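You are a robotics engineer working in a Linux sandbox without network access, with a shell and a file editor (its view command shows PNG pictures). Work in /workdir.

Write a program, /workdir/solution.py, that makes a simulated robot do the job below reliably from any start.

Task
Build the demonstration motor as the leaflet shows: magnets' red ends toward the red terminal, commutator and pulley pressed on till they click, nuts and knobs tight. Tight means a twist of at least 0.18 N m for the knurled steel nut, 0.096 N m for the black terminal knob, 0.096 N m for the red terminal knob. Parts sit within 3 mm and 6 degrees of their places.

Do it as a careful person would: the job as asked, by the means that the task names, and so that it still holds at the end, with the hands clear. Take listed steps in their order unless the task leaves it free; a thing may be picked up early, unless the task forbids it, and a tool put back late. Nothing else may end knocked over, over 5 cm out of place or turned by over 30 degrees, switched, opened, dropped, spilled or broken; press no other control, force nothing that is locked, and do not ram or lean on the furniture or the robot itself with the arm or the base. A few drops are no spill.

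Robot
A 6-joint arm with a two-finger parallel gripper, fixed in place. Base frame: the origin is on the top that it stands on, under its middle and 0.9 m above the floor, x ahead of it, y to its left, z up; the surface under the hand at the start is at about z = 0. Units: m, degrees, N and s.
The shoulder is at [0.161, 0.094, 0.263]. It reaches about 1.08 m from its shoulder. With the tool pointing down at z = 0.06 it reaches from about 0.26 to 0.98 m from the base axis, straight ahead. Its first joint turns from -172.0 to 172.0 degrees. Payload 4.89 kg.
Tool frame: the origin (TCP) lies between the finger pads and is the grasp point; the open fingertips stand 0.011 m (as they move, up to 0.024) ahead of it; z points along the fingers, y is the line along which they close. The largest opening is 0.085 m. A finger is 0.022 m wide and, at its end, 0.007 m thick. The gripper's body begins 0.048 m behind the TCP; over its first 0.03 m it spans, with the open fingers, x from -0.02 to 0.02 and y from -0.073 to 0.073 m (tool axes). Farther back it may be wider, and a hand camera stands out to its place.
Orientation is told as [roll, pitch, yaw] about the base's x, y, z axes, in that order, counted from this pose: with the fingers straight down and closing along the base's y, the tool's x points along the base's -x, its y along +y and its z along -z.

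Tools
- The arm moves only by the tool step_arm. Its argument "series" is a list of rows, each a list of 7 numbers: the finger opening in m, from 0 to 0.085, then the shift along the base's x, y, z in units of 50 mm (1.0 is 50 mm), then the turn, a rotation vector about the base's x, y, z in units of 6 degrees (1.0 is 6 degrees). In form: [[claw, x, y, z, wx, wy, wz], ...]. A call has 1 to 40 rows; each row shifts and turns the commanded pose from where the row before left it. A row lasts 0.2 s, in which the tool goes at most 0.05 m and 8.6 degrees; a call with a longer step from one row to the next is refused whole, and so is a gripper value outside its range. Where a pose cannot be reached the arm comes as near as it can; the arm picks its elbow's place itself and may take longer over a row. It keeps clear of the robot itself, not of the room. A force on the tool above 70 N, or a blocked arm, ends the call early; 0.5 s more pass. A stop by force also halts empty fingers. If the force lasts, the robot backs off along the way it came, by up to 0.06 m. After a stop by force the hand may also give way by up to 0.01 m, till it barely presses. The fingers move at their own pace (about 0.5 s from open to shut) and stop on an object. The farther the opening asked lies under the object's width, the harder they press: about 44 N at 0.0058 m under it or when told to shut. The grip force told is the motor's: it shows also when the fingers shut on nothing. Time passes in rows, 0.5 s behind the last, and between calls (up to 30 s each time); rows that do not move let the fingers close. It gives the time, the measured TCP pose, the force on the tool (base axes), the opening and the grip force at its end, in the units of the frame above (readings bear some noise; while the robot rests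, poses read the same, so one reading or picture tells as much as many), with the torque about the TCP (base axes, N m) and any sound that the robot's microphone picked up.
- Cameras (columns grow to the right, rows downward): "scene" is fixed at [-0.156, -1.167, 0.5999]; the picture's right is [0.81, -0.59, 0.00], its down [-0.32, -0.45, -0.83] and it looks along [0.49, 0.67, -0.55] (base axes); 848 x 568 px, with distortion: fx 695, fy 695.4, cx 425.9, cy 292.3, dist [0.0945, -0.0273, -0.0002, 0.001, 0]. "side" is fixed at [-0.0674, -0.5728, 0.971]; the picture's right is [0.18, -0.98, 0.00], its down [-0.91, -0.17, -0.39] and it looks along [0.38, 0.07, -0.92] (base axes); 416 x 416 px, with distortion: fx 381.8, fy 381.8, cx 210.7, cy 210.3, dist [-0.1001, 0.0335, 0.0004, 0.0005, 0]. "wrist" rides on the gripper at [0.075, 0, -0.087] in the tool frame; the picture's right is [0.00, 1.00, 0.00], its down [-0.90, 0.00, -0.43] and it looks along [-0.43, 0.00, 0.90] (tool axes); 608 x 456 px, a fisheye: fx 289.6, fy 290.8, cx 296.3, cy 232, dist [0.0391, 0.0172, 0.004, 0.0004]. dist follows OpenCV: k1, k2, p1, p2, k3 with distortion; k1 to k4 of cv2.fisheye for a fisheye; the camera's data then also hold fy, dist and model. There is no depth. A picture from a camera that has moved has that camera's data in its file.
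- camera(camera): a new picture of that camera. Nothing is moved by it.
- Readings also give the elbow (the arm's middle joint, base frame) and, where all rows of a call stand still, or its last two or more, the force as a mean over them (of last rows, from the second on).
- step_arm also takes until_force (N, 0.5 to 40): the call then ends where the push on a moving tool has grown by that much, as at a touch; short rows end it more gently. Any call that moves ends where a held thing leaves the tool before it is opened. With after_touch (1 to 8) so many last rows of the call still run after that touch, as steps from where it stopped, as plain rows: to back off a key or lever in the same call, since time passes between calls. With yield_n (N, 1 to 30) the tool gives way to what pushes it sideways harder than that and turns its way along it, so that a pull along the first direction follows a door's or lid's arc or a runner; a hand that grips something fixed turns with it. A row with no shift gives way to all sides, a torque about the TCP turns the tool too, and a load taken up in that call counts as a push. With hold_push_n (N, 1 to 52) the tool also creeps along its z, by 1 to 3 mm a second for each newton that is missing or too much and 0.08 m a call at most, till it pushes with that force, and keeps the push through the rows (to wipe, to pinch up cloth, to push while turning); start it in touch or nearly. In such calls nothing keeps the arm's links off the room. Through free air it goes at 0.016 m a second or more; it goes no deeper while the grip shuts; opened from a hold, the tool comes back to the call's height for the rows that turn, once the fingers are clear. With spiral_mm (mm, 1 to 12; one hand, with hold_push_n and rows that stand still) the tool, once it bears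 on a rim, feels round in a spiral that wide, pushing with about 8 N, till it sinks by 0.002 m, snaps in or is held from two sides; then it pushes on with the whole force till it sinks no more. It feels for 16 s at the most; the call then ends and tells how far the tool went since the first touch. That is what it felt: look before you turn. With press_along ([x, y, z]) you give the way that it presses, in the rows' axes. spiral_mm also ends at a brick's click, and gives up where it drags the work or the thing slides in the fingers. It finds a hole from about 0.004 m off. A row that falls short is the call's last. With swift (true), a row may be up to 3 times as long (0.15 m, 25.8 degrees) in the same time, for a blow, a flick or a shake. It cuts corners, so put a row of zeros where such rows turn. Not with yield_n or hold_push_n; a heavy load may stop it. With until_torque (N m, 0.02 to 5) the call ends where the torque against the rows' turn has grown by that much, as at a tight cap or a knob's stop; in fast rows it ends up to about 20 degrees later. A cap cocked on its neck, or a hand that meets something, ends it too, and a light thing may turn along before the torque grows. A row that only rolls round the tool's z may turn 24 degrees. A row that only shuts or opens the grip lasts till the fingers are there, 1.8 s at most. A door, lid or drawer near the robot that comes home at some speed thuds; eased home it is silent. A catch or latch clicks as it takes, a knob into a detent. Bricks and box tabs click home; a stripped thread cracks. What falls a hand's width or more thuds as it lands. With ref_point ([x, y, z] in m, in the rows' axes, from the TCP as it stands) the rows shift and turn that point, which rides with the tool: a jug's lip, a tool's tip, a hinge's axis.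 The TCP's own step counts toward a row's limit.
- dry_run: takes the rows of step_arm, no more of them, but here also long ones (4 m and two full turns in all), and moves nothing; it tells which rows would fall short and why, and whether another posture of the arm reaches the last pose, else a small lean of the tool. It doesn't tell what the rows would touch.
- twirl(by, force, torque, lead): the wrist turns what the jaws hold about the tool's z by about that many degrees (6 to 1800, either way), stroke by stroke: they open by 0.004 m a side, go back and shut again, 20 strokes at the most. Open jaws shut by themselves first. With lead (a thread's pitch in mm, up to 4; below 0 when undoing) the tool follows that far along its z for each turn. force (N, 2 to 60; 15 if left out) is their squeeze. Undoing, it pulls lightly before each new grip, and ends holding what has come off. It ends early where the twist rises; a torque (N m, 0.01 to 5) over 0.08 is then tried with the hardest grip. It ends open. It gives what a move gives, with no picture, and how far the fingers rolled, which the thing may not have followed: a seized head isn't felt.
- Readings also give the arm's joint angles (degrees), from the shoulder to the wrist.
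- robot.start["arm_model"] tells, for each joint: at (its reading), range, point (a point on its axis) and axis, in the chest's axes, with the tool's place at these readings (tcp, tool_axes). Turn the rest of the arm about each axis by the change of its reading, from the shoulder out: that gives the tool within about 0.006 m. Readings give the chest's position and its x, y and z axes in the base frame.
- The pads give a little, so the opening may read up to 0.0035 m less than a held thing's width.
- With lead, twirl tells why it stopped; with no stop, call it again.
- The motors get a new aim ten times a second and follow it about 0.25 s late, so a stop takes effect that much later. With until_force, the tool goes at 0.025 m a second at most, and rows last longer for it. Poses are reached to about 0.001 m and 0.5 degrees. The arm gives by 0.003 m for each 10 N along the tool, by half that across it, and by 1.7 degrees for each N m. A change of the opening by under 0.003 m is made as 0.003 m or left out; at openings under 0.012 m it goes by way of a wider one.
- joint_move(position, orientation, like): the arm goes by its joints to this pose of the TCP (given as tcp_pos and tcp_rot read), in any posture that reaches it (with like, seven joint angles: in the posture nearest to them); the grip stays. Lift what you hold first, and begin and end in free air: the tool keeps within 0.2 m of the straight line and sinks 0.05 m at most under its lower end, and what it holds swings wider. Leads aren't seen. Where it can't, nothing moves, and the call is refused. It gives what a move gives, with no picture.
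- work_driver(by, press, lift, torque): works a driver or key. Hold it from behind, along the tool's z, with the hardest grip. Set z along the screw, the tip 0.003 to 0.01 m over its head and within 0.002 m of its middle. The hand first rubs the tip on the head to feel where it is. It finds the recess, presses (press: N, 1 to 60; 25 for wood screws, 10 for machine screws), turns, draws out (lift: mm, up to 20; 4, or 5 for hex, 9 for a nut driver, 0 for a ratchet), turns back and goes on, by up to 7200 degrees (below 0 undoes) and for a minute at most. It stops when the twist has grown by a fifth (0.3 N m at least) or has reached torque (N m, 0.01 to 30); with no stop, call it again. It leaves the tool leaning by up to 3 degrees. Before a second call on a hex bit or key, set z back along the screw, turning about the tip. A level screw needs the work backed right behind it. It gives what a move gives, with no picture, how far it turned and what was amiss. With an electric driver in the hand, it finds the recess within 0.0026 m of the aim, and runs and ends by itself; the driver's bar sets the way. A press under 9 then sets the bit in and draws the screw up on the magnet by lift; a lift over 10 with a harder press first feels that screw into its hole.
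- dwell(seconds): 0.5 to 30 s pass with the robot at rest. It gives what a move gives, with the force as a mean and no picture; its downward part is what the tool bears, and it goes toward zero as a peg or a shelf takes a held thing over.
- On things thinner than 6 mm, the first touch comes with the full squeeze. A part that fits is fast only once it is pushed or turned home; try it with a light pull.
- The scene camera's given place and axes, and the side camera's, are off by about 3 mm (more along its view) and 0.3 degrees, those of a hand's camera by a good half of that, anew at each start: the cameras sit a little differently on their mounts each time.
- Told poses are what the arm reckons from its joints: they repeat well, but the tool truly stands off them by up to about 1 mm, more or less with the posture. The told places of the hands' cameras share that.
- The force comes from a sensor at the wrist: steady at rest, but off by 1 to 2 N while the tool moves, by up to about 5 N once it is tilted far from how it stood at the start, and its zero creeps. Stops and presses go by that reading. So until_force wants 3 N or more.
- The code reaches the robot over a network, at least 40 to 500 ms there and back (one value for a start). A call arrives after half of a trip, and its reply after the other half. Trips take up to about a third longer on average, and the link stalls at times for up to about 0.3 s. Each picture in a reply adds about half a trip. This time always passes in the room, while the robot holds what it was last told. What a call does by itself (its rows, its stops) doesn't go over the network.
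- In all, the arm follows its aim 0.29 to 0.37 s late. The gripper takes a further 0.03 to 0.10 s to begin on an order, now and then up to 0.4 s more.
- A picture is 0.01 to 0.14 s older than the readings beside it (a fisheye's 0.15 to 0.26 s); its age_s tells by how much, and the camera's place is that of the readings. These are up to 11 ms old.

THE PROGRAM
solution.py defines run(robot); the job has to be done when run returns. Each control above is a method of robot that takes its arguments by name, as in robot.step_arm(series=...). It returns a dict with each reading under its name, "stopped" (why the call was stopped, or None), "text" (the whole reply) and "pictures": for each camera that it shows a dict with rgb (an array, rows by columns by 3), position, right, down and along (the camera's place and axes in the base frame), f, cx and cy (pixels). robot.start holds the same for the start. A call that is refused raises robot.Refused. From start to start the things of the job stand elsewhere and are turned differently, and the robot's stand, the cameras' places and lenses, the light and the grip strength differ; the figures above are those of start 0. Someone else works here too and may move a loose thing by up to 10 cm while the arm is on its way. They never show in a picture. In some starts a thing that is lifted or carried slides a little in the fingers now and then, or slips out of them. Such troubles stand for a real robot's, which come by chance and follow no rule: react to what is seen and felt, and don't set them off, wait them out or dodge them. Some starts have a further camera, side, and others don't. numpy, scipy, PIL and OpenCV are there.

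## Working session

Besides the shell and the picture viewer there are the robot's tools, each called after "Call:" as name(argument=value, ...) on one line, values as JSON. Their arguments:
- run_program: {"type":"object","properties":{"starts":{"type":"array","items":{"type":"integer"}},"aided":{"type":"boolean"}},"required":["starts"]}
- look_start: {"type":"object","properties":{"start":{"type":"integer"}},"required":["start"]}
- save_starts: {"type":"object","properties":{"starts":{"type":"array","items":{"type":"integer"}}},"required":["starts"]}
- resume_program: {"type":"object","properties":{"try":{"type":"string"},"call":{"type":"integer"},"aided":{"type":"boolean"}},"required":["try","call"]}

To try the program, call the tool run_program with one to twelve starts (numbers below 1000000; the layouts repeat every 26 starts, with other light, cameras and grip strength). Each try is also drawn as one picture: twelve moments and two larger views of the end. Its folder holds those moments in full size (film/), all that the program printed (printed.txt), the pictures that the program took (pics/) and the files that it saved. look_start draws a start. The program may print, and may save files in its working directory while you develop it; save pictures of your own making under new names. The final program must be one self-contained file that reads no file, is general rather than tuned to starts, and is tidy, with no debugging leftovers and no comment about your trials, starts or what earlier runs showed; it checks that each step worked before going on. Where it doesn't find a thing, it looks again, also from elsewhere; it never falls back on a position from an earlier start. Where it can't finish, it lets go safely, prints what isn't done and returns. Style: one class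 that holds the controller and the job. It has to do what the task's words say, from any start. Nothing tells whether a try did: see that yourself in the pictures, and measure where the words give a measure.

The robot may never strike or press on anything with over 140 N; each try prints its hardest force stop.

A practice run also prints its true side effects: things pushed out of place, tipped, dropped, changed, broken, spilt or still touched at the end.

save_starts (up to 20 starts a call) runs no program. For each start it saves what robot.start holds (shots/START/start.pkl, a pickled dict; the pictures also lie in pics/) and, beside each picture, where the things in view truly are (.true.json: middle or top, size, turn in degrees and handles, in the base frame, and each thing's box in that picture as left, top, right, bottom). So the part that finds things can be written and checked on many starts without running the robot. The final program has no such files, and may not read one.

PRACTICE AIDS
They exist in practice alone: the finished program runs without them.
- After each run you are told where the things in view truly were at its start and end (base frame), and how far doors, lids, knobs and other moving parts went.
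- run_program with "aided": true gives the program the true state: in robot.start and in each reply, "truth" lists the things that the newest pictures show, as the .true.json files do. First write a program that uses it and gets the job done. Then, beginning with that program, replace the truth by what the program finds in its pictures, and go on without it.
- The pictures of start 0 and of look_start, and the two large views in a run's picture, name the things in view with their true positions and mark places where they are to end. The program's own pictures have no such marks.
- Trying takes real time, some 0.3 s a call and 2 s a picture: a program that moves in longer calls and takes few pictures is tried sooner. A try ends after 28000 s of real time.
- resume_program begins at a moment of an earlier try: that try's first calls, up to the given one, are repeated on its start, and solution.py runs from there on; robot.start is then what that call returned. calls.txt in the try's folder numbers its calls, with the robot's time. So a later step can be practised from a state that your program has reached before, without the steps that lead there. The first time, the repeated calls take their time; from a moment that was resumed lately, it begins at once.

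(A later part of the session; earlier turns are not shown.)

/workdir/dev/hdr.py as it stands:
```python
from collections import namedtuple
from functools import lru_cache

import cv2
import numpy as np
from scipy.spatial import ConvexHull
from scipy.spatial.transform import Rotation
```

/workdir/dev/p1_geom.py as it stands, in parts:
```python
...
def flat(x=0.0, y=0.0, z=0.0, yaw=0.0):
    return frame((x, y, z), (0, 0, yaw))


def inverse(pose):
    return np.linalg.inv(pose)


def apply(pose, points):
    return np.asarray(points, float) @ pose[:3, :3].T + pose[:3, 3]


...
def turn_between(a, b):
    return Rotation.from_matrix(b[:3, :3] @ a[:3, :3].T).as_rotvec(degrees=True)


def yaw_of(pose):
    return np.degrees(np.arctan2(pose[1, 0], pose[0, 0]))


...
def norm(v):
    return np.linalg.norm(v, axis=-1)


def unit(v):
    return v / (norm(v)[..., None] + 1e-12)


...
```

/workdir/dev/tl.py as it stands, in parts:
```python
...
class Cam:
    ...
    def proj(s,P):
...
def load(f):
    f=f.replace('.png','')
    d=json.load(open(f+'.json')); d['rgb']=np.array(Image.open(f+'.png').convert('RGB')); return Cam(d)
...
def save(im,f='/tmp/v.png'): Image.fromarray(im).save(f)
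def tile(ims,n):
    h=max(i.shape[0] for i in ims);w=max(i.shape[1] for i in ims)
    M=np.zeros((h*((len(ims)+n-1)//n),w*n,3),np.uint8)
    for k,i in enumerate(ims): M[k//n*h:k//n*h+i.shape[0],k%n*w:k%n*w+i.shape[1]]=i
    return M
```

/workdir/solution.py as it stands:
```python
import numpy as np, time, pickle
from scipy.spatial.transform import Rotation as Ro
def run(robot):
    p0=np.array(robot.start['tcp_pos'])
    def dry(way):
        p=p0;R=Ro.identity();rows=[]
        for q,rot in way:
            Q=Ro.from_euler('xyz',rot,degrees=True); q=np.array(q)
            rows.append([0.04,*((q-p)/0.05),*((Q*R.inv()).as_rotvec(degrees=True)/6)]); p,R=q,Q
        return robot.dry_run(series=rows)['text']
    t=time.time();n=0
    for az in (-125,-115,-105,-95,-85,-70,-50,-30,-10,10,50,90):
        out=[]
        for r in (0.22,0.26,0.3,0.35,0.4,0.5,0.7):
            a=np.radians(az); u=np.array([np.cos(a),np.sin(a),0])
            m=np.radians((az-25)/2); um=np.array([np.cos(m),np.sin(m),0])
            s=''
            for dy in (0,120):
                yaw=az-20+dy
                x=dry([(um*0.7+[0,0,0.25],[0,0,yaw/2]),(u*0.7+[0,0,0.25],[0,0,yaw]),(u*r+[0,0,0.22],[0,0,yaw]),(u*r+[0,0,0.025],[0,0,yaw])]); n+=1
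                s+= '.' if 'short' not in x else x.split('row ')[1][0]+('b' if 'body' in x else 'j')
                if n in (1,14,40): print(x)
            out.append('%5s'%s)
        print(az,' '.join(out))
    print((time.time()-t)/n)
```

View /tmp/v.png

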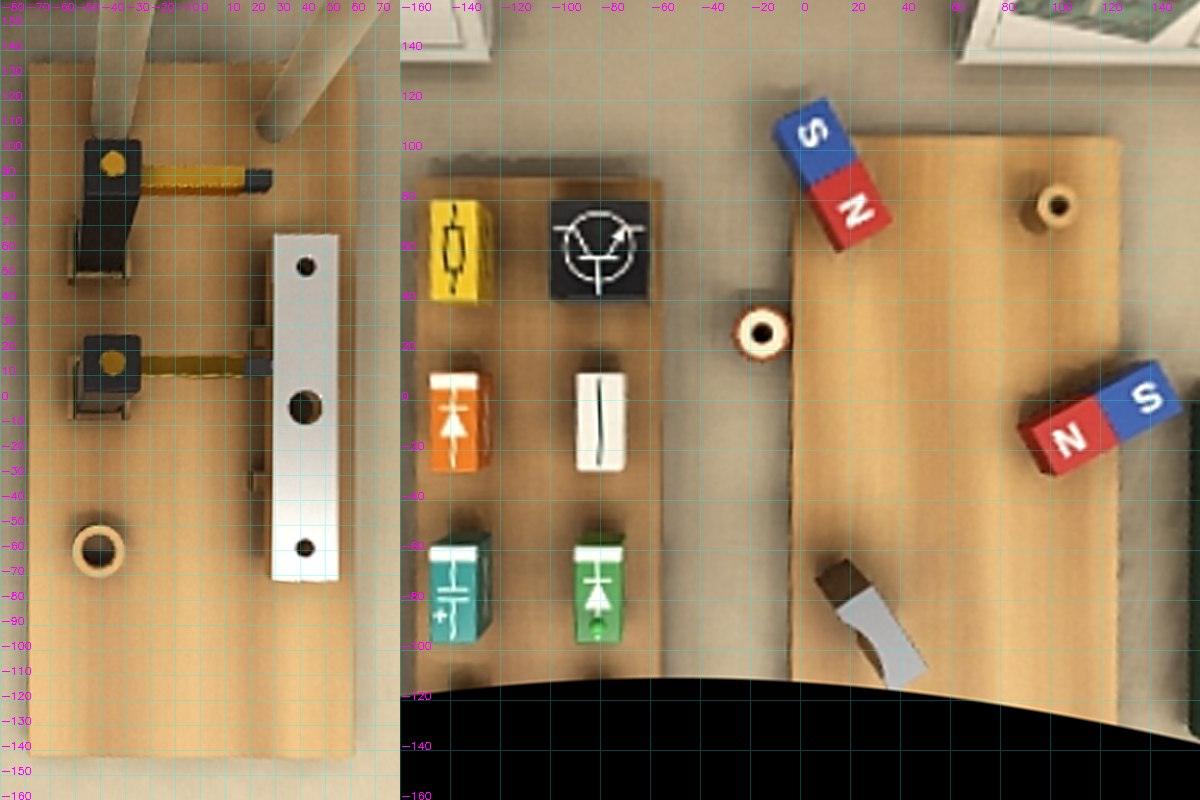

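```bash
cd /workdir/dev; cat > survey0.py <<'E'
def findbase(pics):
    g=np.arange(-1.1,1.1,0.004); P=np.stack(np.meshgrid(g,g)+[np.full((len(g),len(g)),0.02)],-1) if isinstance(np.meshgrid(g,g),list) else np.stack(list(np.meshgrid(g,g))+[np.full((len(g),len(g)),0.02)],-1)
    G=[];Rd=[]
    for d in pics.values():
        c=Cam(d); im=cv2.GaussianBlur(c.rgb.astype(np.float32),(0,0),1)+4
        ok=unit(P-c.o)@c.R[:,2]>0.6; m=np.where(ok[...,None],c.proj(P),-9).astype(np.float32)
        G.append(cv2.remap(((im[...,1]>1.2*im[...,0])&(im[...,1]>1.03*im[...,2])).astype(np.float32),m[...,0],m[...,1],1))
        Rd.append(cv2.remap((im[...,0]>1.7*np.maximum(im[...,1],im[...,2])).astype(np.float32)*(im[...,2]>0.7*im[...,1]),m[...,0],m[...,1],1))
    G=np.sum(G,0);Rd=np.sum(Rd,0); best=(-1e9,)
    for yaw in range(0,180,3):
        k=np.mgrid[-45:46,-45:46][::-1].transpose(1,2,0)*0.004@flat(yaw=yaw)[:2,:2]; e=np.max(np.abs(k)-[.115,.068],-1)
        S=cv2.filter2D(G,-1,np.where(e<0,1,np.where(e<0.03,-0.7,0)).astype(np.float32)); _,v,_,l=cv2.minMaxLoc(S)
        if v>best[0]: best=(v,g[l[0]],g[l[1]],yaw)
    Ts=[flat(best[1],best[2],0,best[3]+a) for a in (0,180)]
    def red(T):
        i=((apply(T,[.076,-.054,0])[:2]+1.1)/0.004).astype(int); return Rd[i[1]-3:i[1]+4,i[0]-3:i[0]+4].sum()
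    print('base',best,[red(T) for T in Ts]); return max(Ts,key=red)
DOWN=np.diag([-1.,1,-1,1])
def run(robot):
    B=findbase(robot.start['pictures']); log=dict(B=B,views=[],am=robot.start['arm_model'])
    st={'r':robot.start}
    def cur():
        T=np.eye(4); T[:3,:3]=Rotation.from_euler('xyz',st['r']['tcp_rot'],degrees=True).as_matrix(); T[:3,3]=st['r']['tcp_pos']; return T@DOWN
    def go(*Ts):
        a=cur(); rows=[]
        for T in Ts:
            d=T[:3,3]-a[:3,3]; rv=turn_between(a,T); n=int(max(1,np.ceil(norm(d)/0.045),np.ceil(norm(rv)/8))); rows+=[[0.085,*(d/n/.05),*(rv/n/6)]]*n; a=T
        rows+=[[0.085,0,0,0,0,0,0]]
        for i in range(0,len(rows),40):
            st['r']=r=robot.step_arm(series=rows[i:i+40])
            if 'short' in r['text'] or r['stopped']: print([l for l in r['text'].split('\n') if 'short' in l],r['stopped'])
    def at(x,y,z,yaw):
        T=B@flat(x,y,z,90+yaw)@DOWN
        while True:
            v=T[:2,3]-[.06,0]; r=norm(v); j1=np.degrees(np.arctan2(v[1],v[0])-np.arcsin(.134/r))
            if r>0.88: T[:2,3]-=v/r*0.005
            elif r<0.33: T[:2,3]+=v/r*0.005
            elif j1<-105: T[:2,3]+=np.array([-v[1],v[0]])/r*0.005
            else: return T
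    a=cur(); a[2,3]=0.36; t=at(0,-0.06,0.36,0)
    go(a,t)
    for x,y,z,yaw in [(0,-.06,.26,0),(0,.03,.17,0),(0,0,.17,-80),(0,0,.17,70),(-.12,-.13,.19,0),(.08,-.15,.19,0),(.26,-.15,.19,0),(.33,-.02,.19,-30),(.28,.11,.19,-30),(.13,.10,.19,0),(-.05,.11,.19,0),(-.2,.02,.19,0),(-.24,.13,.19,0)]:
        go(at(x,y,z,yaw)); d=dict(robot.camera(camera='wrist')['pictures']['wrist']); d['tool']=cur(); log['views'].append(d)
    import pickle; pickle.dump(log,open('log.pkl','wb'))
E
cat hdr.py p1_geom.py <(sed -n '3,/^def load/p' tl.py | head -n -1) survey0.py > ../solution.py
python3 - <<'E'
import pickle,json,glob
exec(open('/workdir/solution.py').read())
A=[]
for s in range(26):
    d=pickle.load(open(f'/workdir/shots/{s}/start.pkl','rb')); B=findbase(d['pictures']); print(s,B[:2,3].round(3),round(yaw_of(B)))
    for f in glob.glob(f'/workdir/shots/{s}/pics/*scene.true.json'):
        A+=[apply(inverse(B),t['centre']) for t in json.load(open(f))['things']]
print(np.min(A,0),np.max(A,0))
E
```

```text
base (3909.68017578125, np.float64(0.28000000000000114), np.float64(-0.5239999999999996), 87) [np.float32(0.0), np.float32(8.229492)]
0 [ 0.28  -0.524] -93
base (4951.24853515625, np.float64(0.2240000000000011), np.float64(-0.6279999999999997), 87) [np.float32(0.0), np.float32(15.27832)]
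1 [ 0.224 -0.628] -93
base (4976.65771484375, np.float64(0.2440000000000011), np.float64(0.5720000000000014), 45) [np.float32(7.4277344), np.float32(0.0)]
2 [0.244 0.572] 45
base (4994.8974609375, np.float64(0.5680000000000014), np.float64(-0.17599999999999927), 135) [np.float32(0.0), np.float32(16.004883)]
3 [ 0.568 -0.176] -45
base (3484.045166015625, np.float64(0.2360000000000011), np.float64(-0.6719999999999997), 93) [np.float32(0.0), np.float32(5.1035156)]
4 [ 0.236 -0.672] -87
base (3375.39208984375, np.float64(0.28400000000000114), np.float64(-0.5719999999999996), 87) [np.float32(0.0), np.float32(9.483398)]
5 [ 0.284 -0.572] -93
base (4844.14599609375, np.float64(0.6400000000000015), np.float64(-0.3119999999999994), 135) [np.float32(0.0), np.float32(6.729492)]
6 [ 0.64  -0.312] -45
base (3407.151123046875, np.float64(0.2280000000000011), np.float64(-0.5719999999999996), 87) [np.float32(0.0), np.float32(2.7421875)]
7 [ 0.228 -0.572] -93
base (4106.8564453125, np.float64(0.6400000000000015), np.float64(-0.3159999999999994), 135) [np.float32(0.0), np.float32(8.1796875)]
8 [ 0.64  -0.316] -45
base (4901.03759765625, np.float64(0.27600000000000113), np.float64(-0.6239999999999997), 87) [np.float32(0.0), np.float32(7.227539)]
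9 [ 0.276 -0.624] -93
base (5233.26513671875, np.float64(0.5720000000000014), np.float64(-0.17199999999999926), 135) [np.float32(0.0), np.float32(7.166992)]
10 [ 0.572 -0.172] -45
base (4641.826171875, np.float64(0.6000000000000014), np.float64(-0.2039999999999993), 135) [np.float32(0.0), np.float32(7.8203125)]
11 [ 0.6   -0.204] -45
base (4534.60693359375, np.float64(0.2280000000000011), np.float64(-0.6239999999999997), 87) [np.float32(0.0), np.float32(10.788086)]
12 [ 0.228 -0.624] -93
base (4396.177734375, np.float64(0.28000000000000114), np.float64(-0.5319999999999996), 87) [np.float32(0.0), np.float32(9.552734)]
13 [ 0.28  -0.532] -93
base (4748.47216796875, np.float64(0.6400000000000015), np.float64(-0.24399999999999933), 135) [np.float32(0.0), np.float32(10.853516)]
14 [ 0.64  -0.244] -45
base (5265.8642578125, np.float64(0.6400000000000015), np.float64(-0.3159999999999994), 135) [np.float32(0.0), np.float32(12.749023)]
15 [ 0.64  -0.316] -45
base (3884.14306640625, np.float64(0.28400000000000114), np.float64(-0.6239999999999997), 93) [np.float32(0.0), np.float32(9.62793)]
16 [ 0.284 -0.624] -87
base (3310.951171875, np.float64(0.2360000000000011), np.float64(-0.6199999999999997), 93) [np.float32(0.0), np.float32(3.5)]
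17 [ 0.236 -0.62 ] -87
base (4900.17431640625, np.float64(0.2280000000000011), np.float64(-0.6279999999999997), 93) [np.float32(0.0), np.float32(11.3828125)]
18 [ 0.228 -0.628] -87
base (4714.99658203125, np.float64(0.6400000000000015), np.float64(-0.3199999999999994), 135) [np.float32(0.0), np.float32(13.370117)]
19 [ 0.64 -0.32] -45
base (5142.884765625, np.float64(0.6400000000000015), np.float64(-0.3119999999999994), 135) [np.float32(0.0), np.float32(6.0498047)]
20 [ 0.64  -0.312] -45
base (4966.048828125, np.float64(0.2280000000000011), np.float64(-0.6279999999999997), 93) [np.float32(0.0), np.float32(13.254883)]
21 [ 0.228 -0.628] -87
base (3659.8984375, np.float64(0.6040000000000014), np.float64(-0.27599999999999936), 135) [np.float32(0.0), np.float32(10.171875)]
22 [ 0.604 -0.276] -45
base (4910.7080078125, np.float64(0.2280000000000011), np.float64(-0.6239999999999997), 93) [np.float32(0.0), np.float32(20.06543)]
23 [ 0.228 -0.624] -87
base (5214.53759765625, np.float64(0.6400000000000015), np.float64(-0.3159999999999994), 135) [np.float32(0.0), np.float32(12.982422)]
24 [ 0.64  -0.316] -45
base (4877.97900390625, np.float64(0.2280000000000011), np.float64(-0.6239999999999997), 93) [np.float32(0.0), np.float32(13.432617)]
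25 [ 0.228 -0.624] -87
[-0.35708892 -0.29557063  0.007     ] [0.36698842 0.32424621 0.068     ]
```

Call:
run_program(starts=[27,28,31,33,35,39,41,45,46,48,49,50])

```text
start 27: the program ran to its end; ended at 26 s after 27 calls; force stops 0; side effects: none; picture: runs/008_start27/film.png
truly, at the start (base frame, m): bearing cup middle [0.025, -0.511, 0.01], turned -115.0 degrees; wound rotor middle [0.474, -0.36, 0.059], turned -78.0 degrees; pole shoe middle [0.206, -0.468, 0.032], turned 63.0 degrees; bar magnet middle [0.325, -0.341, 0.016], turned 75.0 degrees; brush holder middle [0.329, -0.818, 0.043], turned 90.0 degrees; bridge pillar middle [0.382, -0.804, 0.048], turned -90.0 degrees; pole shoe middle [0.366, -0.538, 0.023], turned -106.0 degrees; bar magnet middle [0.131, -0.386, 0.017], turned -64.0 degrees; brush holder middle [0.275, -0.818, 0.043], turned 90.0 degrees; bridge pillar middle [0.382, -0.87, 0.048], turned -90.0 degrees; bearing bridge middle [0.267, -0.875, 0.022], turned -90.0 degrees; flanged bush middle [0.02, -0.736, 0.009], turned 106.0 degrees; copper commutator middle [0.128, -0.472, 0.017], turned -160.0 degrees; knurled steel nut middle [0.087, -0.652, 0.007], turned 103.0 degrees; black terminal knob middle [0.363, -0.591, 0.009], turned 77.0 degrees; knurled steel nut middle [0.002, -0.82, 0.007], turned 109.0 degrees
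truly, at the end (base frame, m): bearing cup middle [0.025, -0.511, 0.01], turned -115.0 degrees; wound rotor middle [0.474, -0.36, 0.059], turned -78.0 degrees; pole shoe middle [0.206, -0.468, 0.032], turned 63.0 degrees; bar magnet middle [0.325, -0.341, 0.016], turned 75.0 degrees; brush holder middle [0.329, -0.818, 0.043], turned 90.0 degrees; bridge pillar middle [0.382, -0.804, 0.048], turned -90.0 degrees; pole shoe middle [0.366, -0.538, 0.023], turned -106.0 degrees; bar magnet middle [0.131, -0.386, 0.017], turned -64.0 degrees; brush holder middle [0.275, -0.818, 0.043], turned 90.0 degrees; bridge pillar middle [0.382, -0.87, 0.048], turned -90.0 degrees; bearing bridge middle [0.267, -0.875, 0.022], turned -90.0 degrees; flanged bush middle [0.02, -0.736, 0.009], turned 106.0 degrees; copper commutator middle [0.128, -0.472, 0.017], turned -160.0 degrees; knurled steel nut middle [0.087, -0.652, 0.007], turned 103.0 degrees; black terminal knob middle [0.363, -0.591, 0.009], turned 77.0 degrees; knurled steel nut middle [0.002, -0.82, 0.007], turned 109.0 degrees
base (4937.322265625, np.float64(0.2280000000000011), np.float64(-0.6239999999999997), 87) [np.float32(0.0), np.float32(6.397461)]
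["out of reach, approached as far as the arm can: row 1 (row 1: the arm would meet the robot's body; short by 0.034 m and 0.0 degrees)"] None
["out of reach, approached as far as the arm can: row 1 (row 1: the arm would meet the robot's body; short by 0.044 m and 0.0 degrees)"] None
["out of reach, approached as far as the arm can: row 1 (row 1: the arm would meet the robot's body; short by 0.043 m and 0.0 degrees)"] None
["out of reach, approached as far as the arm can: row 1 (row 1: the arm would meet the robot's body; short by 0.044 m and 6.0 degrees)"] None
["out of reach, approached as far as the arm can: row 1 (row 1: the arm would meet the robot's body; short by 0.044 m and 4.0 degrees)"] None
["out of reach, approached as far as the arm can: row 1 (row 1: the arm would meet the robot's body; short by 0.043 m and 0.0 degrees)"] None
["out of reach, approached as far as the arm can: row 1 (row 1: the arm would meet the robot's body; short by 0.042 m and 0.0 degrees)"] None
["out of reach, approached as far as the arm can: row 1 (row 1: the arm would meet the robot's body; short by 0.043 m and 0.0 degrees)"] None
["out of reach, approached as far as the arm can: row 1 (row 1: the arm would meet the robot's body; short by 0.045 m and 2.0 degrees)"] None
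["out of reach, approached as far as the arm can: row 1 (row 1: the arm would meet the robot's body; short by 0.043 m and 2.0 degrees)"] None
["out of reach, approached as far as the arm can: row 1 (row 1: the arm would meet the robot's body; short by 0.043 m and 0.0 degrees)"] None
["out of reach, approached as far as the arm can: row 1 (row 1: the arm would meet the robot's body; short by 0.045 m and 0.0 degrees)"] None
["out of reach, approached as far as the arm can: row 1 (row 1: the arm would meet the robot's body; short by 0.045 m and 0.0 degrees)"] None
["out of reach, approached as far as the arm can: row 1 (row 1: the arm would meet the robot's body; short by 0.044 m and 0.0 degrees)"] None

start 28: the program ran to its end; ended at 40 s after 27 calls; force stops 0; side effects: none; picture: runs/008_start28/film.png
truly, at the start (base frame, m): bearing cup middle [0.375, 0.481, 0.01], turned -171.0 degrees; wound rotor middle [0.051, 0.461, 0.068], turned -20.0 degrees; pole shoe middle [-0.129, 0.589, 0.023], turned -171.0 degrees; bar magnet middle [0.288, 0.393, 0.008], turned -179.0 degrees; brush holder middle [0.327, 0.774, 0.043], turned -136.0 degrees; bridge pillar middle [0.28, 0.803, 0.048], turned 44.0 degrees; pole shoe middle [0.097, 0.628, 0.023], turned -21.0 degrees; bar magnet middle [0.157, 0.662, 0.008], turned 89.0 degrees; brush holder middle [0.364, 0.735, 0.043], turned -136.0 degrees; bridge pillar middle [0.327, 0.849, 0.048], turned 44.0 degrees; bearing bridge middle [0.411, 0.769, 0.022], turned 44.0 degrees; flanged bush middle [0.393, 0.709, 0.018], turned 112.0 degrees; copper commutator middle [0.096, 0.56, 0.008], turned 118.0 degrees; knurled steel nut middle [0.402, 0.904, 0.007], turned 80.0 degrees; black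 terminal knob middle [0.384, 0.571, 0.009], turned -155.0 degrees; knurled steel nut middle [0.547, 0.598, 0.007], turned 130.0 degrees
truly, at the end (base frame, m): bearing cup middle [0.375, 0.481, 0.01], turned -171.0 degrees; wound rotor middle [0.051, 0.461, 0.068], turned -20.0 degrees; pole shoe middle [-0.129, 0.589, 0.023], turned -171.0 degrees; bar magnet middle [0.288, 0.393, 0.008], turned -179.0 degrees; brush holder middle [0.327, 0.774, 0.043], turned -136.0 degrees; bridge pillar middle [0.28, 0.803, 0.048], turned 44.0 degrees; pole shoe middle [0.097, 0.628, 0.023], turned -21.0 degrees; bar magnet middle [0.157, 0.662, 0.008], turned 89.0 degrees; brush holder middle [0.364, 0.735, 0.043], turned -136.0 degrees; bridge pillar middle [0.327, 0.849, 0.048], turned 44.0 degrees; bearing bridge middle [0.411, 0.769, 0.022], turned 44.0 degrees; flanged bush middle [0.393, 0.709, 0.018], turned 112.0 degrees; copper commutator middle [0.096, 0.56, 0.008], turned 118.0 degrees; knurled steel nut middle [0.402, 0.904, 0.007], turned 80.0 degrees; black terminal knob middle [0.384, 0.571, 0.009], turned -155.0 degrees; knurled steel nut middle [0.547, 0.598, 0.007], turned 130.0 degrees
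base (4923.7001953125, np.float64(0.2440000000000011), np.float64(0.5640000000000014), 45) [np.float32(8.186523), np.float32(0.0)]

start 31: the program ran to its end; ended at 34 s after 27 calls; force stops 0; side effects: none; picture: runs/008_start31/film.png
truly, at the start (base frame, m): bearing cup middle [0.393, -0.589, 0.01], turned -58.0 degrees; wound rotor middle [0.397, -0.343, 0.068], turned -107.0 degrees; pole shoe middle [0.403, -0.457, 0.023], turned -85.0 degrees; bar magnet middle [0.041, -0.432, 0.008], turned 179.0 degrees; brush holder middle [0.379, -0.768, 0.043], turned 90.0 degrees; bridge pillar middle [0.432, -0.754, 0.048], turned -90.0 degrees; pole shoe middle [0.084, -0.637, 0.023], turned -104.0 degrees; bar magnet middle [0.105, -0.58, 0.008], turned -136.0 degrees; brush holder middle [0.325, -0.768, 0.043], turned 90.0 degrees; bridge pillar middle [0.432, -0.82, 0.048], turned -90.0 degrees; bearing bridge middle [0.317, -0.825, 0.022], turned -90.0 degrees; flanged bush middle [0.432, -0.645, 0.009], turned -98.0 degrees; copper commutator middle [0.341, -0.264, 0.01], turned -30.0 degrees; knurled steel nut middle [0.053, -0.844, 0.007], turned 31.0 degrees; black terminal knob middle [0.448, -0.563, 0.009], turned 41.0 degrees; knurled steel nut middle [0.072, -0.777, 0.007], turned -77.0 degrees
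truly, at the end (base frame, m): bearing cup middle [0.393, -0.589, 0.01], turned -58.0 degrees; wound rotor middle [0.397, -0.343, 0.068], turned -107.0 degrees; pole shoe middle [0.403, -0.457, 0.023], turned -85.0 degrees; bar magnet middle [0.041, -0.432, 0.008], turned 179.0 degrees; brush holder middle [0.379, -0.768, 0.043], turned 90.0 degrees; bridge pillar middle [0.432, -0.754, 0.048], turned -90.0 degrees; pole shoe middle [0.084, -0.637, 0.023], turned -104.0 degrees; bar magnet middle [0.105, -0.58, 0.008], turned -136.0 degrees; brush holder middle [0.325, -0.768, 0.043], turned 90.0 degrees; bridge pillar middle [0.432, -0.82, 0.048], turned -90.0 degrees; bearing bridge middle [0.317, -0.825, 0.022], turned -90.0 degrees; flanged bush middle [0.432, -0.645, 0.009], turned -98.0 degrees; copper commutator middle [0.341, -0.264, 0.01], turned -30.0 degrees; knurled steel nut middle [0.053, -0.844, 0.007], turned 31.0 degrees; black terminal knob middle [0.448, -0.563, 0.009], turned 41.0 degrees; knurled steel nut middle [0.072, -0.777, 0.007], turned -77.0 degrees
base (4661.19482421875, np.float64(0.28400000000000114), np.float64(-0.5719999999999996), 90) [np.float32(0.0), np.float32(4.328125)]

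start 33: the program ran to its end; ended at 37 s after 27 calls; force stops 0; side effects: none; picture: runs/008_start33/film.png
truly, at the start (base frame, m): bearing cup middle [0.348, -0.591, 0.01], turned 160.0 degrees; wound rotor middle [0.289, -0.319, 0.068], turned 23.0 degrees; pole shoe middle [0.22, -0.263, 0.018], turned 89.0 degrees; bar magnet middle [0.351, -0.51, 0.008], turned -89.0 degrees; brush holder middle [0.337, -0.777, 0.043], turned 86.0 degrees; bridge pillar middle [0.39, -0.767, 0.048], turned -94.0 degrees; pole shoe middle [0.186, -0.442, 0.019], turned 91.0 degrees; bar magnet middle [-0.004, -0.514, 0.008], turned -155.0 degrees; brush holder middle [0.283, -0.774, 0.043], turned 86.0 degrees; bridge pillar middle [0.386, -0.833, 0.048], turned -94.0 degrees; bearing bridge middle [0.271, -0.83, 0.022], turned -94.0 degrees; flanged bush middle [0.048, -0.61, 0.009], turned 146.0 degrees; copper commutator middle [0.111, -0.469, 0.008], turned -38.0 degrees; knurled steel nut middle [0.04, -0.84, 0.007], turned 78.0 degrees; black terminal knob middle [0.099, -0.626, 0.009], turned 172.0 degrees; knurled steel nut middle [0.272, -0.923, 0.007], turned 84.0 degrees
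truly, at the end (base frame, m): bearing cup middle [0.348, -0.591, 0.01], turned 160.0 degrees; wound rotor middle [0.289, -0.319, 0.068], turned 23.0 degrees; pole shoe middle [0.22, -0.263, 0.018], turned 89.0 degrees; bar magnet middle [0.351, -0.51, 0.008], turned -89.0 degrees; brush holder middle [0.337, -0.777, 0.043], turned 86.0 degrees; bridge pillar middle [0.39, -0.767, 0.048], turned -94.0 degrees; pole shoe middle [0.186, -0.442, 0.019], turned 91.0 degrees; bar magnet middle [-0.004, -0.514, 0.008], turned -155.0 degrees; brush holder middle [0.283, -0.774, 0.043], turned 86.0 degrees; bridge pillar middle [0.386, -0.833, 0.048], turned -94.0 degrees; bearing bridge middle [0.271, -0.83, 0.022], turned -94.0 degrees; flanged bush middle [0.048, -0.61, 0.009], turned 146.0 degrees; copper commutator middle [0.111, -0.469, 0.008], turned -38.0 degrees; knurled steel nut middle [0.04, -0.84, 0.007], turned 78.0 degrees; black terminal knob middle [0.099, -0.626, 0.009], turned 172.0 degrees; knurled steel nut middle [0.272, -0.923, 0.007], turned 84.0 degrees
base (5066.58740234375, np.float64(0.2320000000000011), np.float64(-0.5759999999999996), 87) [np.float32(0.0), np.float32(16.233398)]

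start 35: the program ran to its end; ended at 37 s after 27 calls; force stops 0; side effects: none; picture: runs/008_start35/film.png
truly, at the start (base frame, m): bearing cup middle [0.166, -0.616, 0.01], turned -63.0 degrees; wound rotor middle [0.07, -0.595, 0.059], turned -89.0 degrees; pole shoe middle [0.561, -0.349, 0.023], turned -33.0 degrees; bar magnet middle [0.285, -0.355, 0.017], turned 17.0 degrees; brush holder middle [0.373, -0.844, 0.043], turned 91.0 degrees; bridge pillar middle [0.426, -0.829, 0.048], turned -89.0 degrees; pole shoe middle [0.399, -0.683, 0.023], turned -141.0 degrees; bar magnet middle [0.144, -0.563, 0.008], turned 6.0 degrees; brush holder middle [0.319, -0.845, 0.043], turned 91.0 degrees; bridge pillar middle [0.427, -0.895, 0.048], turned -89.0 degrees; bearing bridge middle [0.312, -0.902, 0.022], turned -89.0 degrees; flanged bush middle [0.121, -0.633, 0.009], turned -9.0 degrees; copper commutator middle [0.473, -0.357, 0.008], turned -152.0 degrees; knurled steel nut middle [0.006, -0.745, 0.007], turned 82.0 degrees; black terminal knob middle [0.503, -0.317, 0.009], turned 99.0 degrees; knurled steel nut middle [0.084, -0.847, 0.007], turned 14.0 degrees
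truly, at the end (base frame, m): bearing cup middle [0.166, -0.616, 0.01], turned -63.0 degrees; wound rotor middle [0.07, -0.595, 0.059], turned -89.0 degrees; pole shoe middle [0.561, -0.349, 0.023], turned -33.0 degrees; bar magnet middle [0.285, -0.355, 0.017], turned 17.0 degrees; brush holder middle [0.373, -0.844, 0.043], turned 91.0 degrees; bridge pillar middle [0.426, -0.829, 0.048], turned -89.0 degrees; pole shoe middle [0.399, -0.683, 0.023], turned -141.0 degrees; bar magnet middle [0.144, -0.563, 0.008], turned 6.0 degrees; brush holder middle [0.319, -0.845, 0.043], turned 91.0 degrees; bridge pillar middle [0.427, -0.895, 0.048], turned -89.0 degrees; bearing bridge middle [0.312, -0.902, 0.022], turned -89.0 degrees; flanged bush middle [0.121, -0.633, 0.009], turned -9.0 degrees; copper commutator middle [0.473, -0.357, 0.008], turned -152.0 degrees; knurled steel nut middle [0.006, -0.745, 0.007], turned 82.0 degrees; black terminal knob middle [0.503, -0.317, 0.009], turned 99.0 degrees; knurled steel nut middle [0.084, -0.847, 0.007], turned 14.0 degrees
base (3453.87109375, np.float64(0.28400000000000114), np.float64(-0.6279999999999997), 93) [np.float32(0.0), np.float32(6.5273438)]

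start 39: the program ran to its end; ended at 42 s after 27 calls; force stops 0; side effects: none; picture: runs/008_start39/film.png
truly, at the start (base frame, m): bearing cup middle [0.32, -0.34, 0.019], turned 24.0 degrees; wound rotor middle [0.118, -0.355, 0.059], turned 179.0 degrees; pole shoe middle [0.428, -0.555, 0.023], turned 149.0 degrees; bar magnet middle [0.283, -0.273, 0.017], turned -73.0 degrees; brush holder middle [0.379, -0.718, 0.043], turned 90.0 degrees; bridge pillar middle [0.432, -0.704, 0.048], turned -90.0 degrees; pole shoe middle [0.539, -0.226, 0.023], turned -14.0 degrees; bar magnet middle [0.146, -0.54, 0.008], turned -53.0 degrees; brush holder middle [0.325, -0.718, 0.043], turned 90.0 degrees; bridge pillar middle [0.432, -0.77, 0.048], turned -90.0 degrees; bearing bridge middle [0.317, -0.775, 0.022], turned -90.0 degrees; flanged bush middle [0.195, -0.82, 0.009], turned -119.0 degrees; copper commutator middle [0.411, -0.312, 0.017], turned 59.0 degrees; knurled steel nut middle [0.15, -0.842, 0.007], turned -115.0 degrees; black terminal knob middle [0.163, -0.476, 0.009], turned 133.0 degrees; knurled steel nut middle [0.209, -0.737, 0.016], turned -90.0 degrees
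truly, at the end (base frame, m): bearing cup middle [0.32, -0.34, 0.019], turned 24.0 degrees; wound rotor middle [0.118, -0.355, 0.059], turned 179.0 degrees; pole shoe middle [0.428, -0.555, 0.023], turned 149.0 degrees; bar magnet middle [0.283, -0.273, 0.017], turned -73.0 degrees; brush holder middle [0.379, -0.718, 0.043], turned 90.0 degrees; bridge pillar middle [0.432, -0.704, 0.048], turned -90.0 degrees; pole shoe middle [0.539, -0.226, 0.023], turned -14.0 degrees; bar magnet middle [0.146, -0.54, 0.008], turned -53.0 degrees; brush holder middle [0.325, -0.718, 0.043], turned 90.0 degrees; bridge pillar middle [0.432, -0.77, 0.048], turned -90.0 degrees; bearing bridge middle [0.317, -0.775, 0.022], turned -90.0 degrees; flanged bush middle [0.195, -0.82, 0.009], turned -119.0 degrees; copper commutator middle [0.411, -0.312, 0.017], turned 59.0 degrees; knurled steel nut middle [0.15, -0.842, 0.007], turned -115.0 degrees; black terminal knob middle [0.163, -0.476, 0.009], turned 133.0 degrees; knurled steel nut middle [0.209, -0.737, 0.016], turned -90.0 degrees
base (3313.444580078125, np.float64(0.27600000000000113), np.float64(-0.5239999999999996), 87) [np.float32(0.0), np.float32(3.086914)]

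start 41: the program ran to its end; ended at 41 s after 27 calls; force stops 0; side effects: none; picture: runs/008_start41/film.png
truly, at the start (base frame, m): bearing cup middle [0.43, -0.305, 0.01], turned 172.0 degrees; wound rotor middle [0.443, -0.219, 0.068], turned -96.0 degrees; pole shoe middle [0.536, -0.356, 0.023], turned -133.0 degrees; bar magnet middle [0.458, -0.098, 0.017], turned 40.0 degrees; brush holder middle [0.833, -0.421, 0.043], turned 136.0 degrees; bridge pillar middle [0.86, -0.374, 0.048], turned -44.0 degrees; pole shoe middle [0.356, -0.215, 0.027], turned -41.0 degrees; bar magnet middle [0.604, -0.475, 0.008], turned -112.0 degrees; brush holder middle [0.795, -0.46, 0.043], turned 136.0 degrees; bridge pillar middle [0.907, -0.42, 0.048], turned -44.0 degrees; bearing bridge middle [0.83, -0.505, 0.022], turned -44.0 degrees; flanged bush middle [1.038, -0.303, 0.009], turned 20.0 degrees; copper commutator middle [0.716, -0.175, 0.008], turned 60.0 degrees; knurled steel nut middle [0.685, -0.568, 0.012], turned -46.0 degrees; black terminal knob middle [0.756, -0.278, 0.009], turned 103.0 degrees; knurled steel nut middle [0.879, -0.596, 0.007], turned 1.0 degrees
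truly, at the end (base frame, m): bearing cup middle [0.43, -0.305, 0.01], turned 172.0 degrees; wound rotor middle [0.443, -0.219, 0.068], turned -96.0 degrees; pole shoe middle [0.536, -0.356, 0.023], turned -133.0 degrees; bar magnet middle [0.458, -0.098, 0.017], turned 40.0 degrees; brush holder middle [0.833, -0.421, 0.043], turned 136.0 degrees; bridge pillar middle [0.86, -0.374, 0.048], turned -44.0 degrees; pole shoe middle [0.356, -0.215, 0.027], turned -41.0 degrees; bar magnet middle [0.604, -0.475, 0.008], turned -112.0 degrees; brush holder middle [0.795, -0.46, 0.043], turned 136.0 degrees; bridge pillar middle [0.907, -0.42, 0.048], turned -44.0 degrees; bearing bridge middle [0.83, -0.505, 0.022], turned -44.0 degrees; flanged bush middle [1.038, -0.303, 0.009], turned 20.0 degrees; copper commutator middle [0.716, -0.175, 0.008], turned 60.0 degrees; knurled steel nut middle [0.685, -0.568, 0.012], turned -46.0 degrees; black terminal knob middle [0.756, -0.278, 0.009], turned 103.0 degrees; knurled steel nut middle [0.879, -0.596, 0.007], turned 1.0 degrees
base (4890.353515625, np.float64(0.6360000000000015), np.float64(-0.3159999999999994), 135) [np.float32(0.0), np.float32(8.0546875)]

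start 45: the program ran to its end; ended at 41 s after 27 calls; force stops 0; side effects: none; picture: runs/008_start45/film.png
truly, at the start (base frame, m): bearing cup middle [0.507, -0.397, 0.01], turned -154.0 degrees; wound rotor middle [0.662, -0.169, 0.059], turned -86.0 degrees; pole shoe middle [0.441, -0.096, 0.023], turned 158.0 degrees; bar magnet middle [0.312, -0.202, 0.008], turned 146.0 degrees; brush holder middle [0.854, -0.429, 0.043], turned 129.0 degrees; bridge pillar middle [0.887, -0.384, 0.048], turned -51.0 degrees; pole shoe middle [0.42, -0.268, 0.027], turned 143.0 degrees; bar magnet middle [0.795, -0.225, 0.008], turned -29.0 degrees; brush holder middle [0.812, -0.463, 0.043], turned 129.0 degrees; bridge pillar middle [0.928, -0.436, 0.048], turned -51.0 degrees; bearing bridge middle [0.842, -0.512, 0.022], turned -51.0 degrees; flanged bush middle [0.632, -0.444, 0.009], turned -41.0 degrees; copper commutator middle [0.57, -0.42, 0.008], turned 122.0 degrees; knurled steel nut middle [0.945, -0.528, 0.007], turned -6.0 degrees; black terminal knob middle [0.651, 0.092, 0.009], turned 53.0 degrees; knurled steel nut middle [0.561, -0.497, 0.007], turned 25.0 degrees
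truly, at the end (base frame, m): bearing cup middle [0.507, -0.397, 0.01], turned -154.0 degrees; wound rotor middle [0.662, -0.169, 0.059], turned -86.0 degrees; pole shoe middle [0.441, -0.096, 0.023], turned 158.0 degrees; bar magnet middle [0.312, -0.202, 0.008], turned 146.0 degrees; brush holder middle [0.854, -0.429, 0.043], turned 129.0 degrees; bridge pillar middle [0.887, -0.384, 0.048], turned -51.0 degrees; pole shoe middle [0.42, -0.268, 0.027], turned 143.0 degrees; bar magnet middle [0.795, -0.225, 0.008], turned -29.0 degrees; brush holder middle [0.812, -0.463, 0.043], turned 129.0 degrees; bridge pillar middle [0.928, -0.436, 0.048], turned -51.0 degrees; bearing bridge middle [0.842, -0.512, 0.022], turned -51.0 degrees; flanged bush middle [0.632, -0.444, 0.009], turned -41.0 degrees; copper commutator middle [0.57, -0.42, 0.008], turned 122.0 degrees; knurled steel nut middle [0.945, -0.528, 0.007], turned -6.0 degrees; black terminal knob middle [0.651, 0.092, 0.009], turned 53.0 degrees; knurled steel nut middle [0.561, -0.497, 0.007], turned 25.0 degrees
base (4721.67431640625, np.float64(0.6440000000000015), np.float64(-0.3159999999999994), 135) [np.float32(0.0), np.float32(10.192383)]

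start 46: the program ran to its end; ended at 36 s after 27 calls; force stops 0; side effects: none; picture: runs/008_start46/film.png
truly, at the start (base frame, m): bearing cup middle [0.535, -0.004, 0.009], turned 36.0 degrees; wound rotor middle [0.562, -0.467, 0.059], turned 53.0 degrees; pole shoe middle [0.466, -0.122, 0.032], turned -34.0 degrees; bar magnet middle [0.357, -0.274, 0.008], turned 83.0 degrees; brush holder middle [0.867, -0.386, 0.043], turned 132.0 degrees; bridge pillar middle [0.897, -0.34, 0.048], turned -48.0 degrees; pole shoe middle [0.772, -0.3, 0.023], turned -104.0 degrees; bar magnet middle [0.664, -0.171, 0.008], turned -164.0 degrees; brush holder middle [0.827, -0.422, 0.043], turned 132.0 degrees; bridge pillar middle [0.941, -0.389, 0.048], turned -48.0 degrees; bearing bridge middle [0.859, -0.47, 0.022], turned -48.0 degrees; flanged bush middle [0.652, -0.567, 0.009], turned -68.0 degrees; copper commutator middle [0.578, -0.17, 0.017], turned -161.0 degrees; knurled steel nut middle [0.764, -0.488, 0.016], turned 129.0 degrees; black terminal knob middle [0.555, -0.395, 0.009], turned 36.0 degrees; knurled steel nut middle [0.709, -0.588, 0.007], turned -52.0 degrees
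truly, at the end (base frame, m): bearing cup middle [0.535, -0.004, 0.009], turned 36.0 degrees; wound rotor middle [0.562, -0.467, 0.059], turned 53.0 degrees; pole shoe middle [0.466, -0.122, 0.032], turned -34.0 degrees; bar magnet middle [0.357, -0.274, 0.008], turned 83.0 degrees; brush holder middle [0.867, -0.386, 0.043], turned 132.0 degrees; bridge pillar middle [0.897, -0.34, 0.048], turned -48.0 degrees; pole shoe middle [0.772, -0.3, 0.023], turned -104.0 degrees; bar magnet middle [0.664, -0.171, 0.008], turned -164.0 degrees; brush holder middle [0.827, -0.422, 0.043], turned 132.0 degrees; bridge pillar middle [0.941, -0.389, 0.048], turned -48.0 degrees; bearing bridge middle [0.859, -0.47, 0.022], turned -48.0 degrees; flanged bush middle [0.652, -0.567, 0.009], turned -68.0 degrees; copper commutator middle [0.578, -0.17, 0.017], turned -161.0 degrees; knurled steel nut middle [0.764, -0.488, 0.016], turned 129.0 degrees; black terminal knob middle [0.555, -0.395, 0.009], turned 36.0 degrees; knurled steel nut middle [0.709, -0.588, 0.007], turned -52.0 degrees
base (4644.3935546875, np.float64(0.6400000000000015), np.float64(-0.3159999999999994), 135) [np.float32(0.0), np.float32(9.055664)]

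start 48: the program ran to its end; ended at 35 s after 27 calls; force stops 0; side effects: none; picture: runs/008_start48/film.png
truly, at the start (base frame, m): bearing cup middle [0.538, -0.456, 0.01], turned -62.0 degrees; wound rotor middle [0.578, 0.081, 0.059], turned -142.0 degrees; pole shoe middle [0.456, 0.003, 0.008], turned 149.0 degrees; bar magnet middle [0.458, -0.141, 0.017], turned -118.0 degrees; brush holder middle [0.813, -0.361, 0.043], turned 132.0 degrees; bridge pillar middle [0.843, -0.315, 0.048], turned -48.0 degrees; pole shoe middle [0.688, -0.2, 0.023], turned 134.0 degrees; bar magnet middle [0.517, -0.084, 0.017], turned 64.0 degrees; brush holder middle [0.773, -0.397, 0.043], turned 132.0 degrees; bridge pillar middle [0.887, -0.364, 0.048], turned -48.0 degrees; bearing bridge middle [0.806, -0.445, 0.022], turned -48.0 degrees; flanged bush middle [0.932, -0.443, 0.009], turned -158.0 degrees; copper commutator middle [0.306, -0.396, 0.008], turned 70.0 degrees; knurled steel nut middle [0.582, -0.481, 0.007], turned 140.0 degrees; black terminal knob middle [0.509, -0.378, 0.009], turned -179.0 degrees; knurled steel nut middle [0.62, -0.553, 0.007], turned -60.0 degrees
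truly, at the end (base frame, m): bearing cup middle [0.538, -0.456, 0.01], turned -62.0 degrees; wound rotor middle [0.578, 0.081, 0.059], turned -142.0 degrees; pole shoe middle [0.456, 0.003, 0.008], turned 149.0 degrees; bar magnet middle [0.458, -0.141, 0.017], turned -118.0 degrees; brush holder middle [0.813, -0.361, 0.043], turned 132.0 degrees; bridge pillar middle [0.843, -0.315, 0.048], turned -48.0 degrees; pole shoe middle [0.688, -0.2, 0.023], turned 134.0 degrees; bar magnet middle [0.517, -0.084, 0.017], turned 64.0 degrees; brush holder middle [0.773, -0.397, 0.043], turned 132.0 degrees; bridge pillar middle [0.887, -0.364, 0.048], turned -48.0 degrees; bearing bridge middle [0.806, -0.445, 0.022], turned -48.0 degrees; flanged bush middle [0.932, -0.443, 0.009], turned -158.0 degrees; copper commutator middle [0.306, -0.396, 0.008], turned 70.0 degrees; knurled steel nut middle [0.582, -0.481, 0.007], turned 140.0 degrees; black terminal knob middle [0.509, -0.378, 0.009], turned -179.0 degrees; knurled steel nut middle [0.62, -0.553, 0.007], turned -60.0 degrees
base (5221.7138671875, np.float64(0.6040000000000014), np.float64(-0.27999999999999936), 135) [np.float32(0.0), np.float32(9.734375)]

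start 49: the program ran to its end; ended at 34 s after 27 calls; force stops 0; side effects: none; picture: runs/008_start49/film.png
truly, at the start (base frame, m): bearing cup middle [0.381, -0.354, 0.019], turned 165.0 degrees; wound rotor middle [0.204, -0.449, 0.068], turned 176.0 degrees; pole shoe middle [0.373, -0.559, 0.023], turned 157.0 degrees; bar magnet middle [0.28, -0.375, 0.017], turned 0.0 degrees; brush holder middle [0.329, -0.818, 0.043], turned 90.0 degrees; bridge pillar middle [0.382, -0.804, 0.048], turned -90.0 degrees; pole shoe middle [0.312, -0.318, 0.008], turned -4.0 degrees; bar magnet middle [0.361, -0.688, 0.008], turned 0.0 degrees; brush holder middle [0.275, -0.818, 0.043], turned 90.0 degrees; bridge pillar middle [0.382, -0.87, 0.048], turned -90.0 degrees; bearing bridge middle [0.267, -0.875, 0.022], turned -90.0 degrees; flanged bush middle [0.103, -0.635, 0.009], turned 66.0 degrees; copper commutator middle [0.059, -0.449, 0.008], turned 110.0 degrees; knurled steel nut middle [0.068, -0.872, 0.007], turned -69.0 degrees; black terminal knob middle [0.063, -0.61, 0.009], turned 6.0 degrees; knurled steel nut middle [0.392, -0.735, 0.007], turned 73.0 degrees
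truly, at the end (base frame, m): bearing cup middle [0.381, -0.354, 0.019], turned 165.0 degrees; wound rotor middle [0.204, -0.449, 0.068], turned 176.0 degrees; pole shoe middle [0.373, -0.559, 0.023], turned 157.0 degrees; bar magnet middle [0.28, -0.375, 0.017], turned 0.0 degrees; brush holder middle [0.329, -0.818, 0.043], turned 90.0 degrees; bridge pillar middle [0.382, -0.804, 0.048], turned -90.0 degrees; pole shoe middle [0.312, -0.318, 0.008], turned -4.0 degrees; bar magnet middle [0.361, -0.688, 0.008], turned 0.0 degrees; brush holder middle [0.275, -0.818, 0.043], turned 90.0 degrees; bridge pillar middle [0.382, -0.87, 0.048], turned -90.0 degrees; bearing bridge middle [0.267, -0.875, 0.022], turned -90.0 degrees; flanged bush middle [0.103, -0.635, 0.009], turned 66.0 degrees; copper commutator middle [0.059, -0.449, 0.008], turned 110.0 degrees; knurled steel nut middle [0.068, -0.872, 0.007], turned -69.0 degrees; black terminal knob middle [0.063, -0.61, 0.009], turned 6.0 degrees; knurled steel nut middle [0.392, -0.735, 0.007], turned 73.0 degrees
base (3354.729736328125, np.float64(0.2320000000000011), np.float64(-0.6279999999999997), 87) [np.float32(0.0), np.float32(5.2060547)]

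start 50: the program ran to its end; ended at 33 s after 27 calls; force stops 0; side effects: none; picture: runs/008_start50/film.png
truly, at the start (base frame, m): bearing cup middle [0.581, -0.073, 0.019], turned 159.0 degrees; wound rotor middle [0.499, -0.052, 0.059], turned 126.0 degrees; pole shoe middle [0.578, 0.062, 0.023], turned -170.0 degrees; bar magnet middle [0.403, -0.371, 0.008], turned 145.0 degrees; brush holder middle [0.836, -0.376, 0.043], turned 138.0 degrees; bridge pillar middle [0.861, -0.327, 0.048], turned -42.0 degrees; pole shoe middle [0.44, -0.342, 0.023], turned -155.0 degrees; bar magnet middle [0.74, -0.216, 0.008], turned -58.0 degrees; brush holder middle [0.799, -0.416, 0.043], turned 138.0 degrees; bridge pillar middle [0.91, -0.371, 0.048], turned -42.0 degrees; bearing bridge middle [0.836, -0.46, 0.022], turned -42.0 degrees; flanged bush middle [0.827, -0.317, 0.018], turned -131.0 degrees; copper commutator middle [0.308, -0.373, 0.008], turned -159.0 degrees; knurled steel nut middle [0.624, -0.445, 0.007], turned -88.0 degrees; black terminal knob middle [1.006, -0.422, 0.009], turned -15.0 degrees; knurled steel nut middle [0.909, -0.505, 0.007], turned -175.0 degrees
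truly, at the end (base frame, m): bearing cup middle [0.581, -0.073, 0.019], turned 159.0 degrees; wound rotor middle [0.499, -0.052, 0.059], turned 126.0 degrees; pole shoe middle [0.578, 0.062, 0.023], turned -170.0 degrees; bar magnet middle [0.403, -0.371, 0.008], turned 145.0 degrees; brush holder middle [0.836, -0.376, 0.043], turned 138.0 degrees; bridge pillar middle [0.861, -0.327, 0.048], turned -42.0 degrees; pole shoe middle [0.44, -0.342, 0.023], turned -155.0 degrees; bar magnet middle [0.74, -0.216, 0.008], turned -58.0 degrees; brush holder middle [0.799, -0.416, 0.043], turned 138.0 degrees; bridge pillar middle [0.91, -0.371, 0.048], turned -42.0 degrees; bearing bridge middle [0.836, -0.46, 0.022], turned -42.0 degrees; flanged bush middle [0.827, -0.317, 0.018], turned -131.0 degrees; copper commutator middle [0.308, -0.373, 0.008], turned -159.0 degrees; knurled steel nut middle [0.624, -0.445, 0.007], turned -88.0 degrees; black terminal knob middle [1.006, -0.422, 0.009], turned -15.0 degrees; knurled steel nut middle [0.909, -0.505, 0.007], turned -175.0 degrees
base (4884.77392578125, np.float64(0.6400000000000015), np.float64(-0.3159999999999994), 135) [np.float32(0.0), np.float32(8.380859)]
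```

```bash
cd /workdir/dev; python3 - <<'E'
from tl import *
import pickle
L=pickle.load(open('/workdir/runs/008_start27/log.pkl','rb'))
print([v['tool'][:3,3].round(4) for v in L['views'][:3]], L['am']['at'])
a=load('/workdir/runs/008_start27/pics/000_scene'); b=load('/workdir/runs/008_start27/pics/000_side')
print(a.o,b.o)
f=sorted(glob.glob('/workdir/runs/005_start1/film/*.png'))
for k in sorted(glob.glob('/workdir/runs/005_start1/pics/*wrist.json')): print(json.load(open(k))['position'])
save(tile([a.rgb,b.rgb,np.array(Image.open(f[-1]).convert('RGB')),np.array(Image.open(sorted(glob.glob('/workdir/runs/008_start27/film/*.png'))[-1]).convert('RGB'))],2))
# mast position from several scene cameras
for s in range(26):
    d=pickle.load(open(f'/workdir/shots/{s}/start.pkl','rb')); print(s,d['arm_model']['range'][0],d['arm_model']['point'][0],d['pictures']['side']['position'],end=' | ')
E
```

```text
[array([-0.37  , -0.6817,  0.4313]), array([-0.37  , -0.6817,  0.4313]), array([-0.37  , -0.6817,  0.4313])] [-131.79, 51.21, 0.0, 16.8, 68.1, 90.11, -131.94]
[-0.3141 -1.217   0.8613] [-0.0915 -0.5814  1.1751]
[0.0093, -0.5059, 0.4116]
[0.0094, -0.5059, 0.4362]
[0.0095, -0.506, 0.4615]
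[0.0097, -0.5059, 0.4862]
[0.0098, -0.5062, 0.5116]
[0.0091, -0.5061, 0.5361]
0 [-170.0, 170.0] [0.06, 0.0, 0.0] [-0.0674 -0.5728  0.971 ] | 1 [-170.0, 170.0] [0.06, 0.0, 0.0] [-0.0904 -0.7787  1.0392] | 2 [-170.0, 170.0] [0.06, 0.0, 0.0] [0.5902 0.3812 1.4254] | 3 [-170.0, 170.0] [0.06, 0.0, 0.0] [ 0.4422 -0.0363  1.0413] | 4 [-170.0, 170.0] [0.06, 0.0, 0.0] [ 0.283  -0.6555  1.092 ] | 5 [-170.0, 170.0] [0.06, 0.0, 0.0] [ 0.0028 -0.3984  1.0336] | 6 [-170.0, 170.0] [0.06, 0.0, 0.0] [ 0.2648 -0.6115  1.3638] | 7 [-170.0, 170.0] [0.06, 0.0, 0.0] [-0.0757 -0.5126  1.0949] | 8 [-170.0, 170.0] [0.06, 0.0, 0.0] [ 0.4098 -0.7139  1.1237] | 9 [-170.0, 170.0] [0.06, 0.0, 0.0] [ 0.0205 -0.5837  1.0616] | 10 [-170.0, 170.0] [0.06, 0.0, 0.0] [ 0.4555 -0.636   1.3799] | 11 [-170.0, 170.0] [0.06, 0.0, 0.0] [ 0.2566 -0.3392  1.1375] | 12 [-170.0, 170.0] [0.06, 0.0, 0.0] [-0.0231 -0.4697  1.0281] | 13 [-170.0, 170.0] [0.06, 0.0, 0.0] [-0.1583 -0.5041  1.0559] | 14 [-170.0, 170.0] [0.06, 0.0, 0.0] [ 0.3698 -0.5042  1.3884] | 15 [-170.0, 170.0] [0.06, 0.0, 0.0] [ 0.5379 -0.6154  1.078 ] | 16 [-170.0, 170.0] [0.06, 0.0, 0.0] [-0.0778 -0.741   1.3589] | 17 [-170.0, 170.0] [0.06, 0.0, 0.0] [-0.1564 -0.4145  1.3562] | 18 [-170.0, 170.0] [0.06, 0.0, 0.0] [ 0.3247 -0.3355  1.0512] | 19 [-170.0, 170.0] [0.06, 0.0, 0.0] [ 0.4457 -0.5359  1.1051] | 20 [-170.0, 170.0] [0.06, 0.0, 0.0] [ 0.478  -0.1776  0.995 ] | 21 [-170.0, 170.0] [0.06, 0.0, 0.0] [ 0.0274 -0.6679  1.0246] | 22 [-170.0, 170.0] [0.06, 0.0, 0.0] [ 0.2076 -0.3967  1.0972] | 23 [-170.0, 170.0] [0.06, 0.0, 0.0] [-0.1349 -0.6821  1.4055] | 24 [-170.0, 170.0] [0.06, 0.0, 0.0] [ 0.5566 -0.856   1.4428] | 25 [-170.0, 170.0] [0.06, 0.0, 0.0] [-0.0722 -0.6436  1.1084] | 
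```

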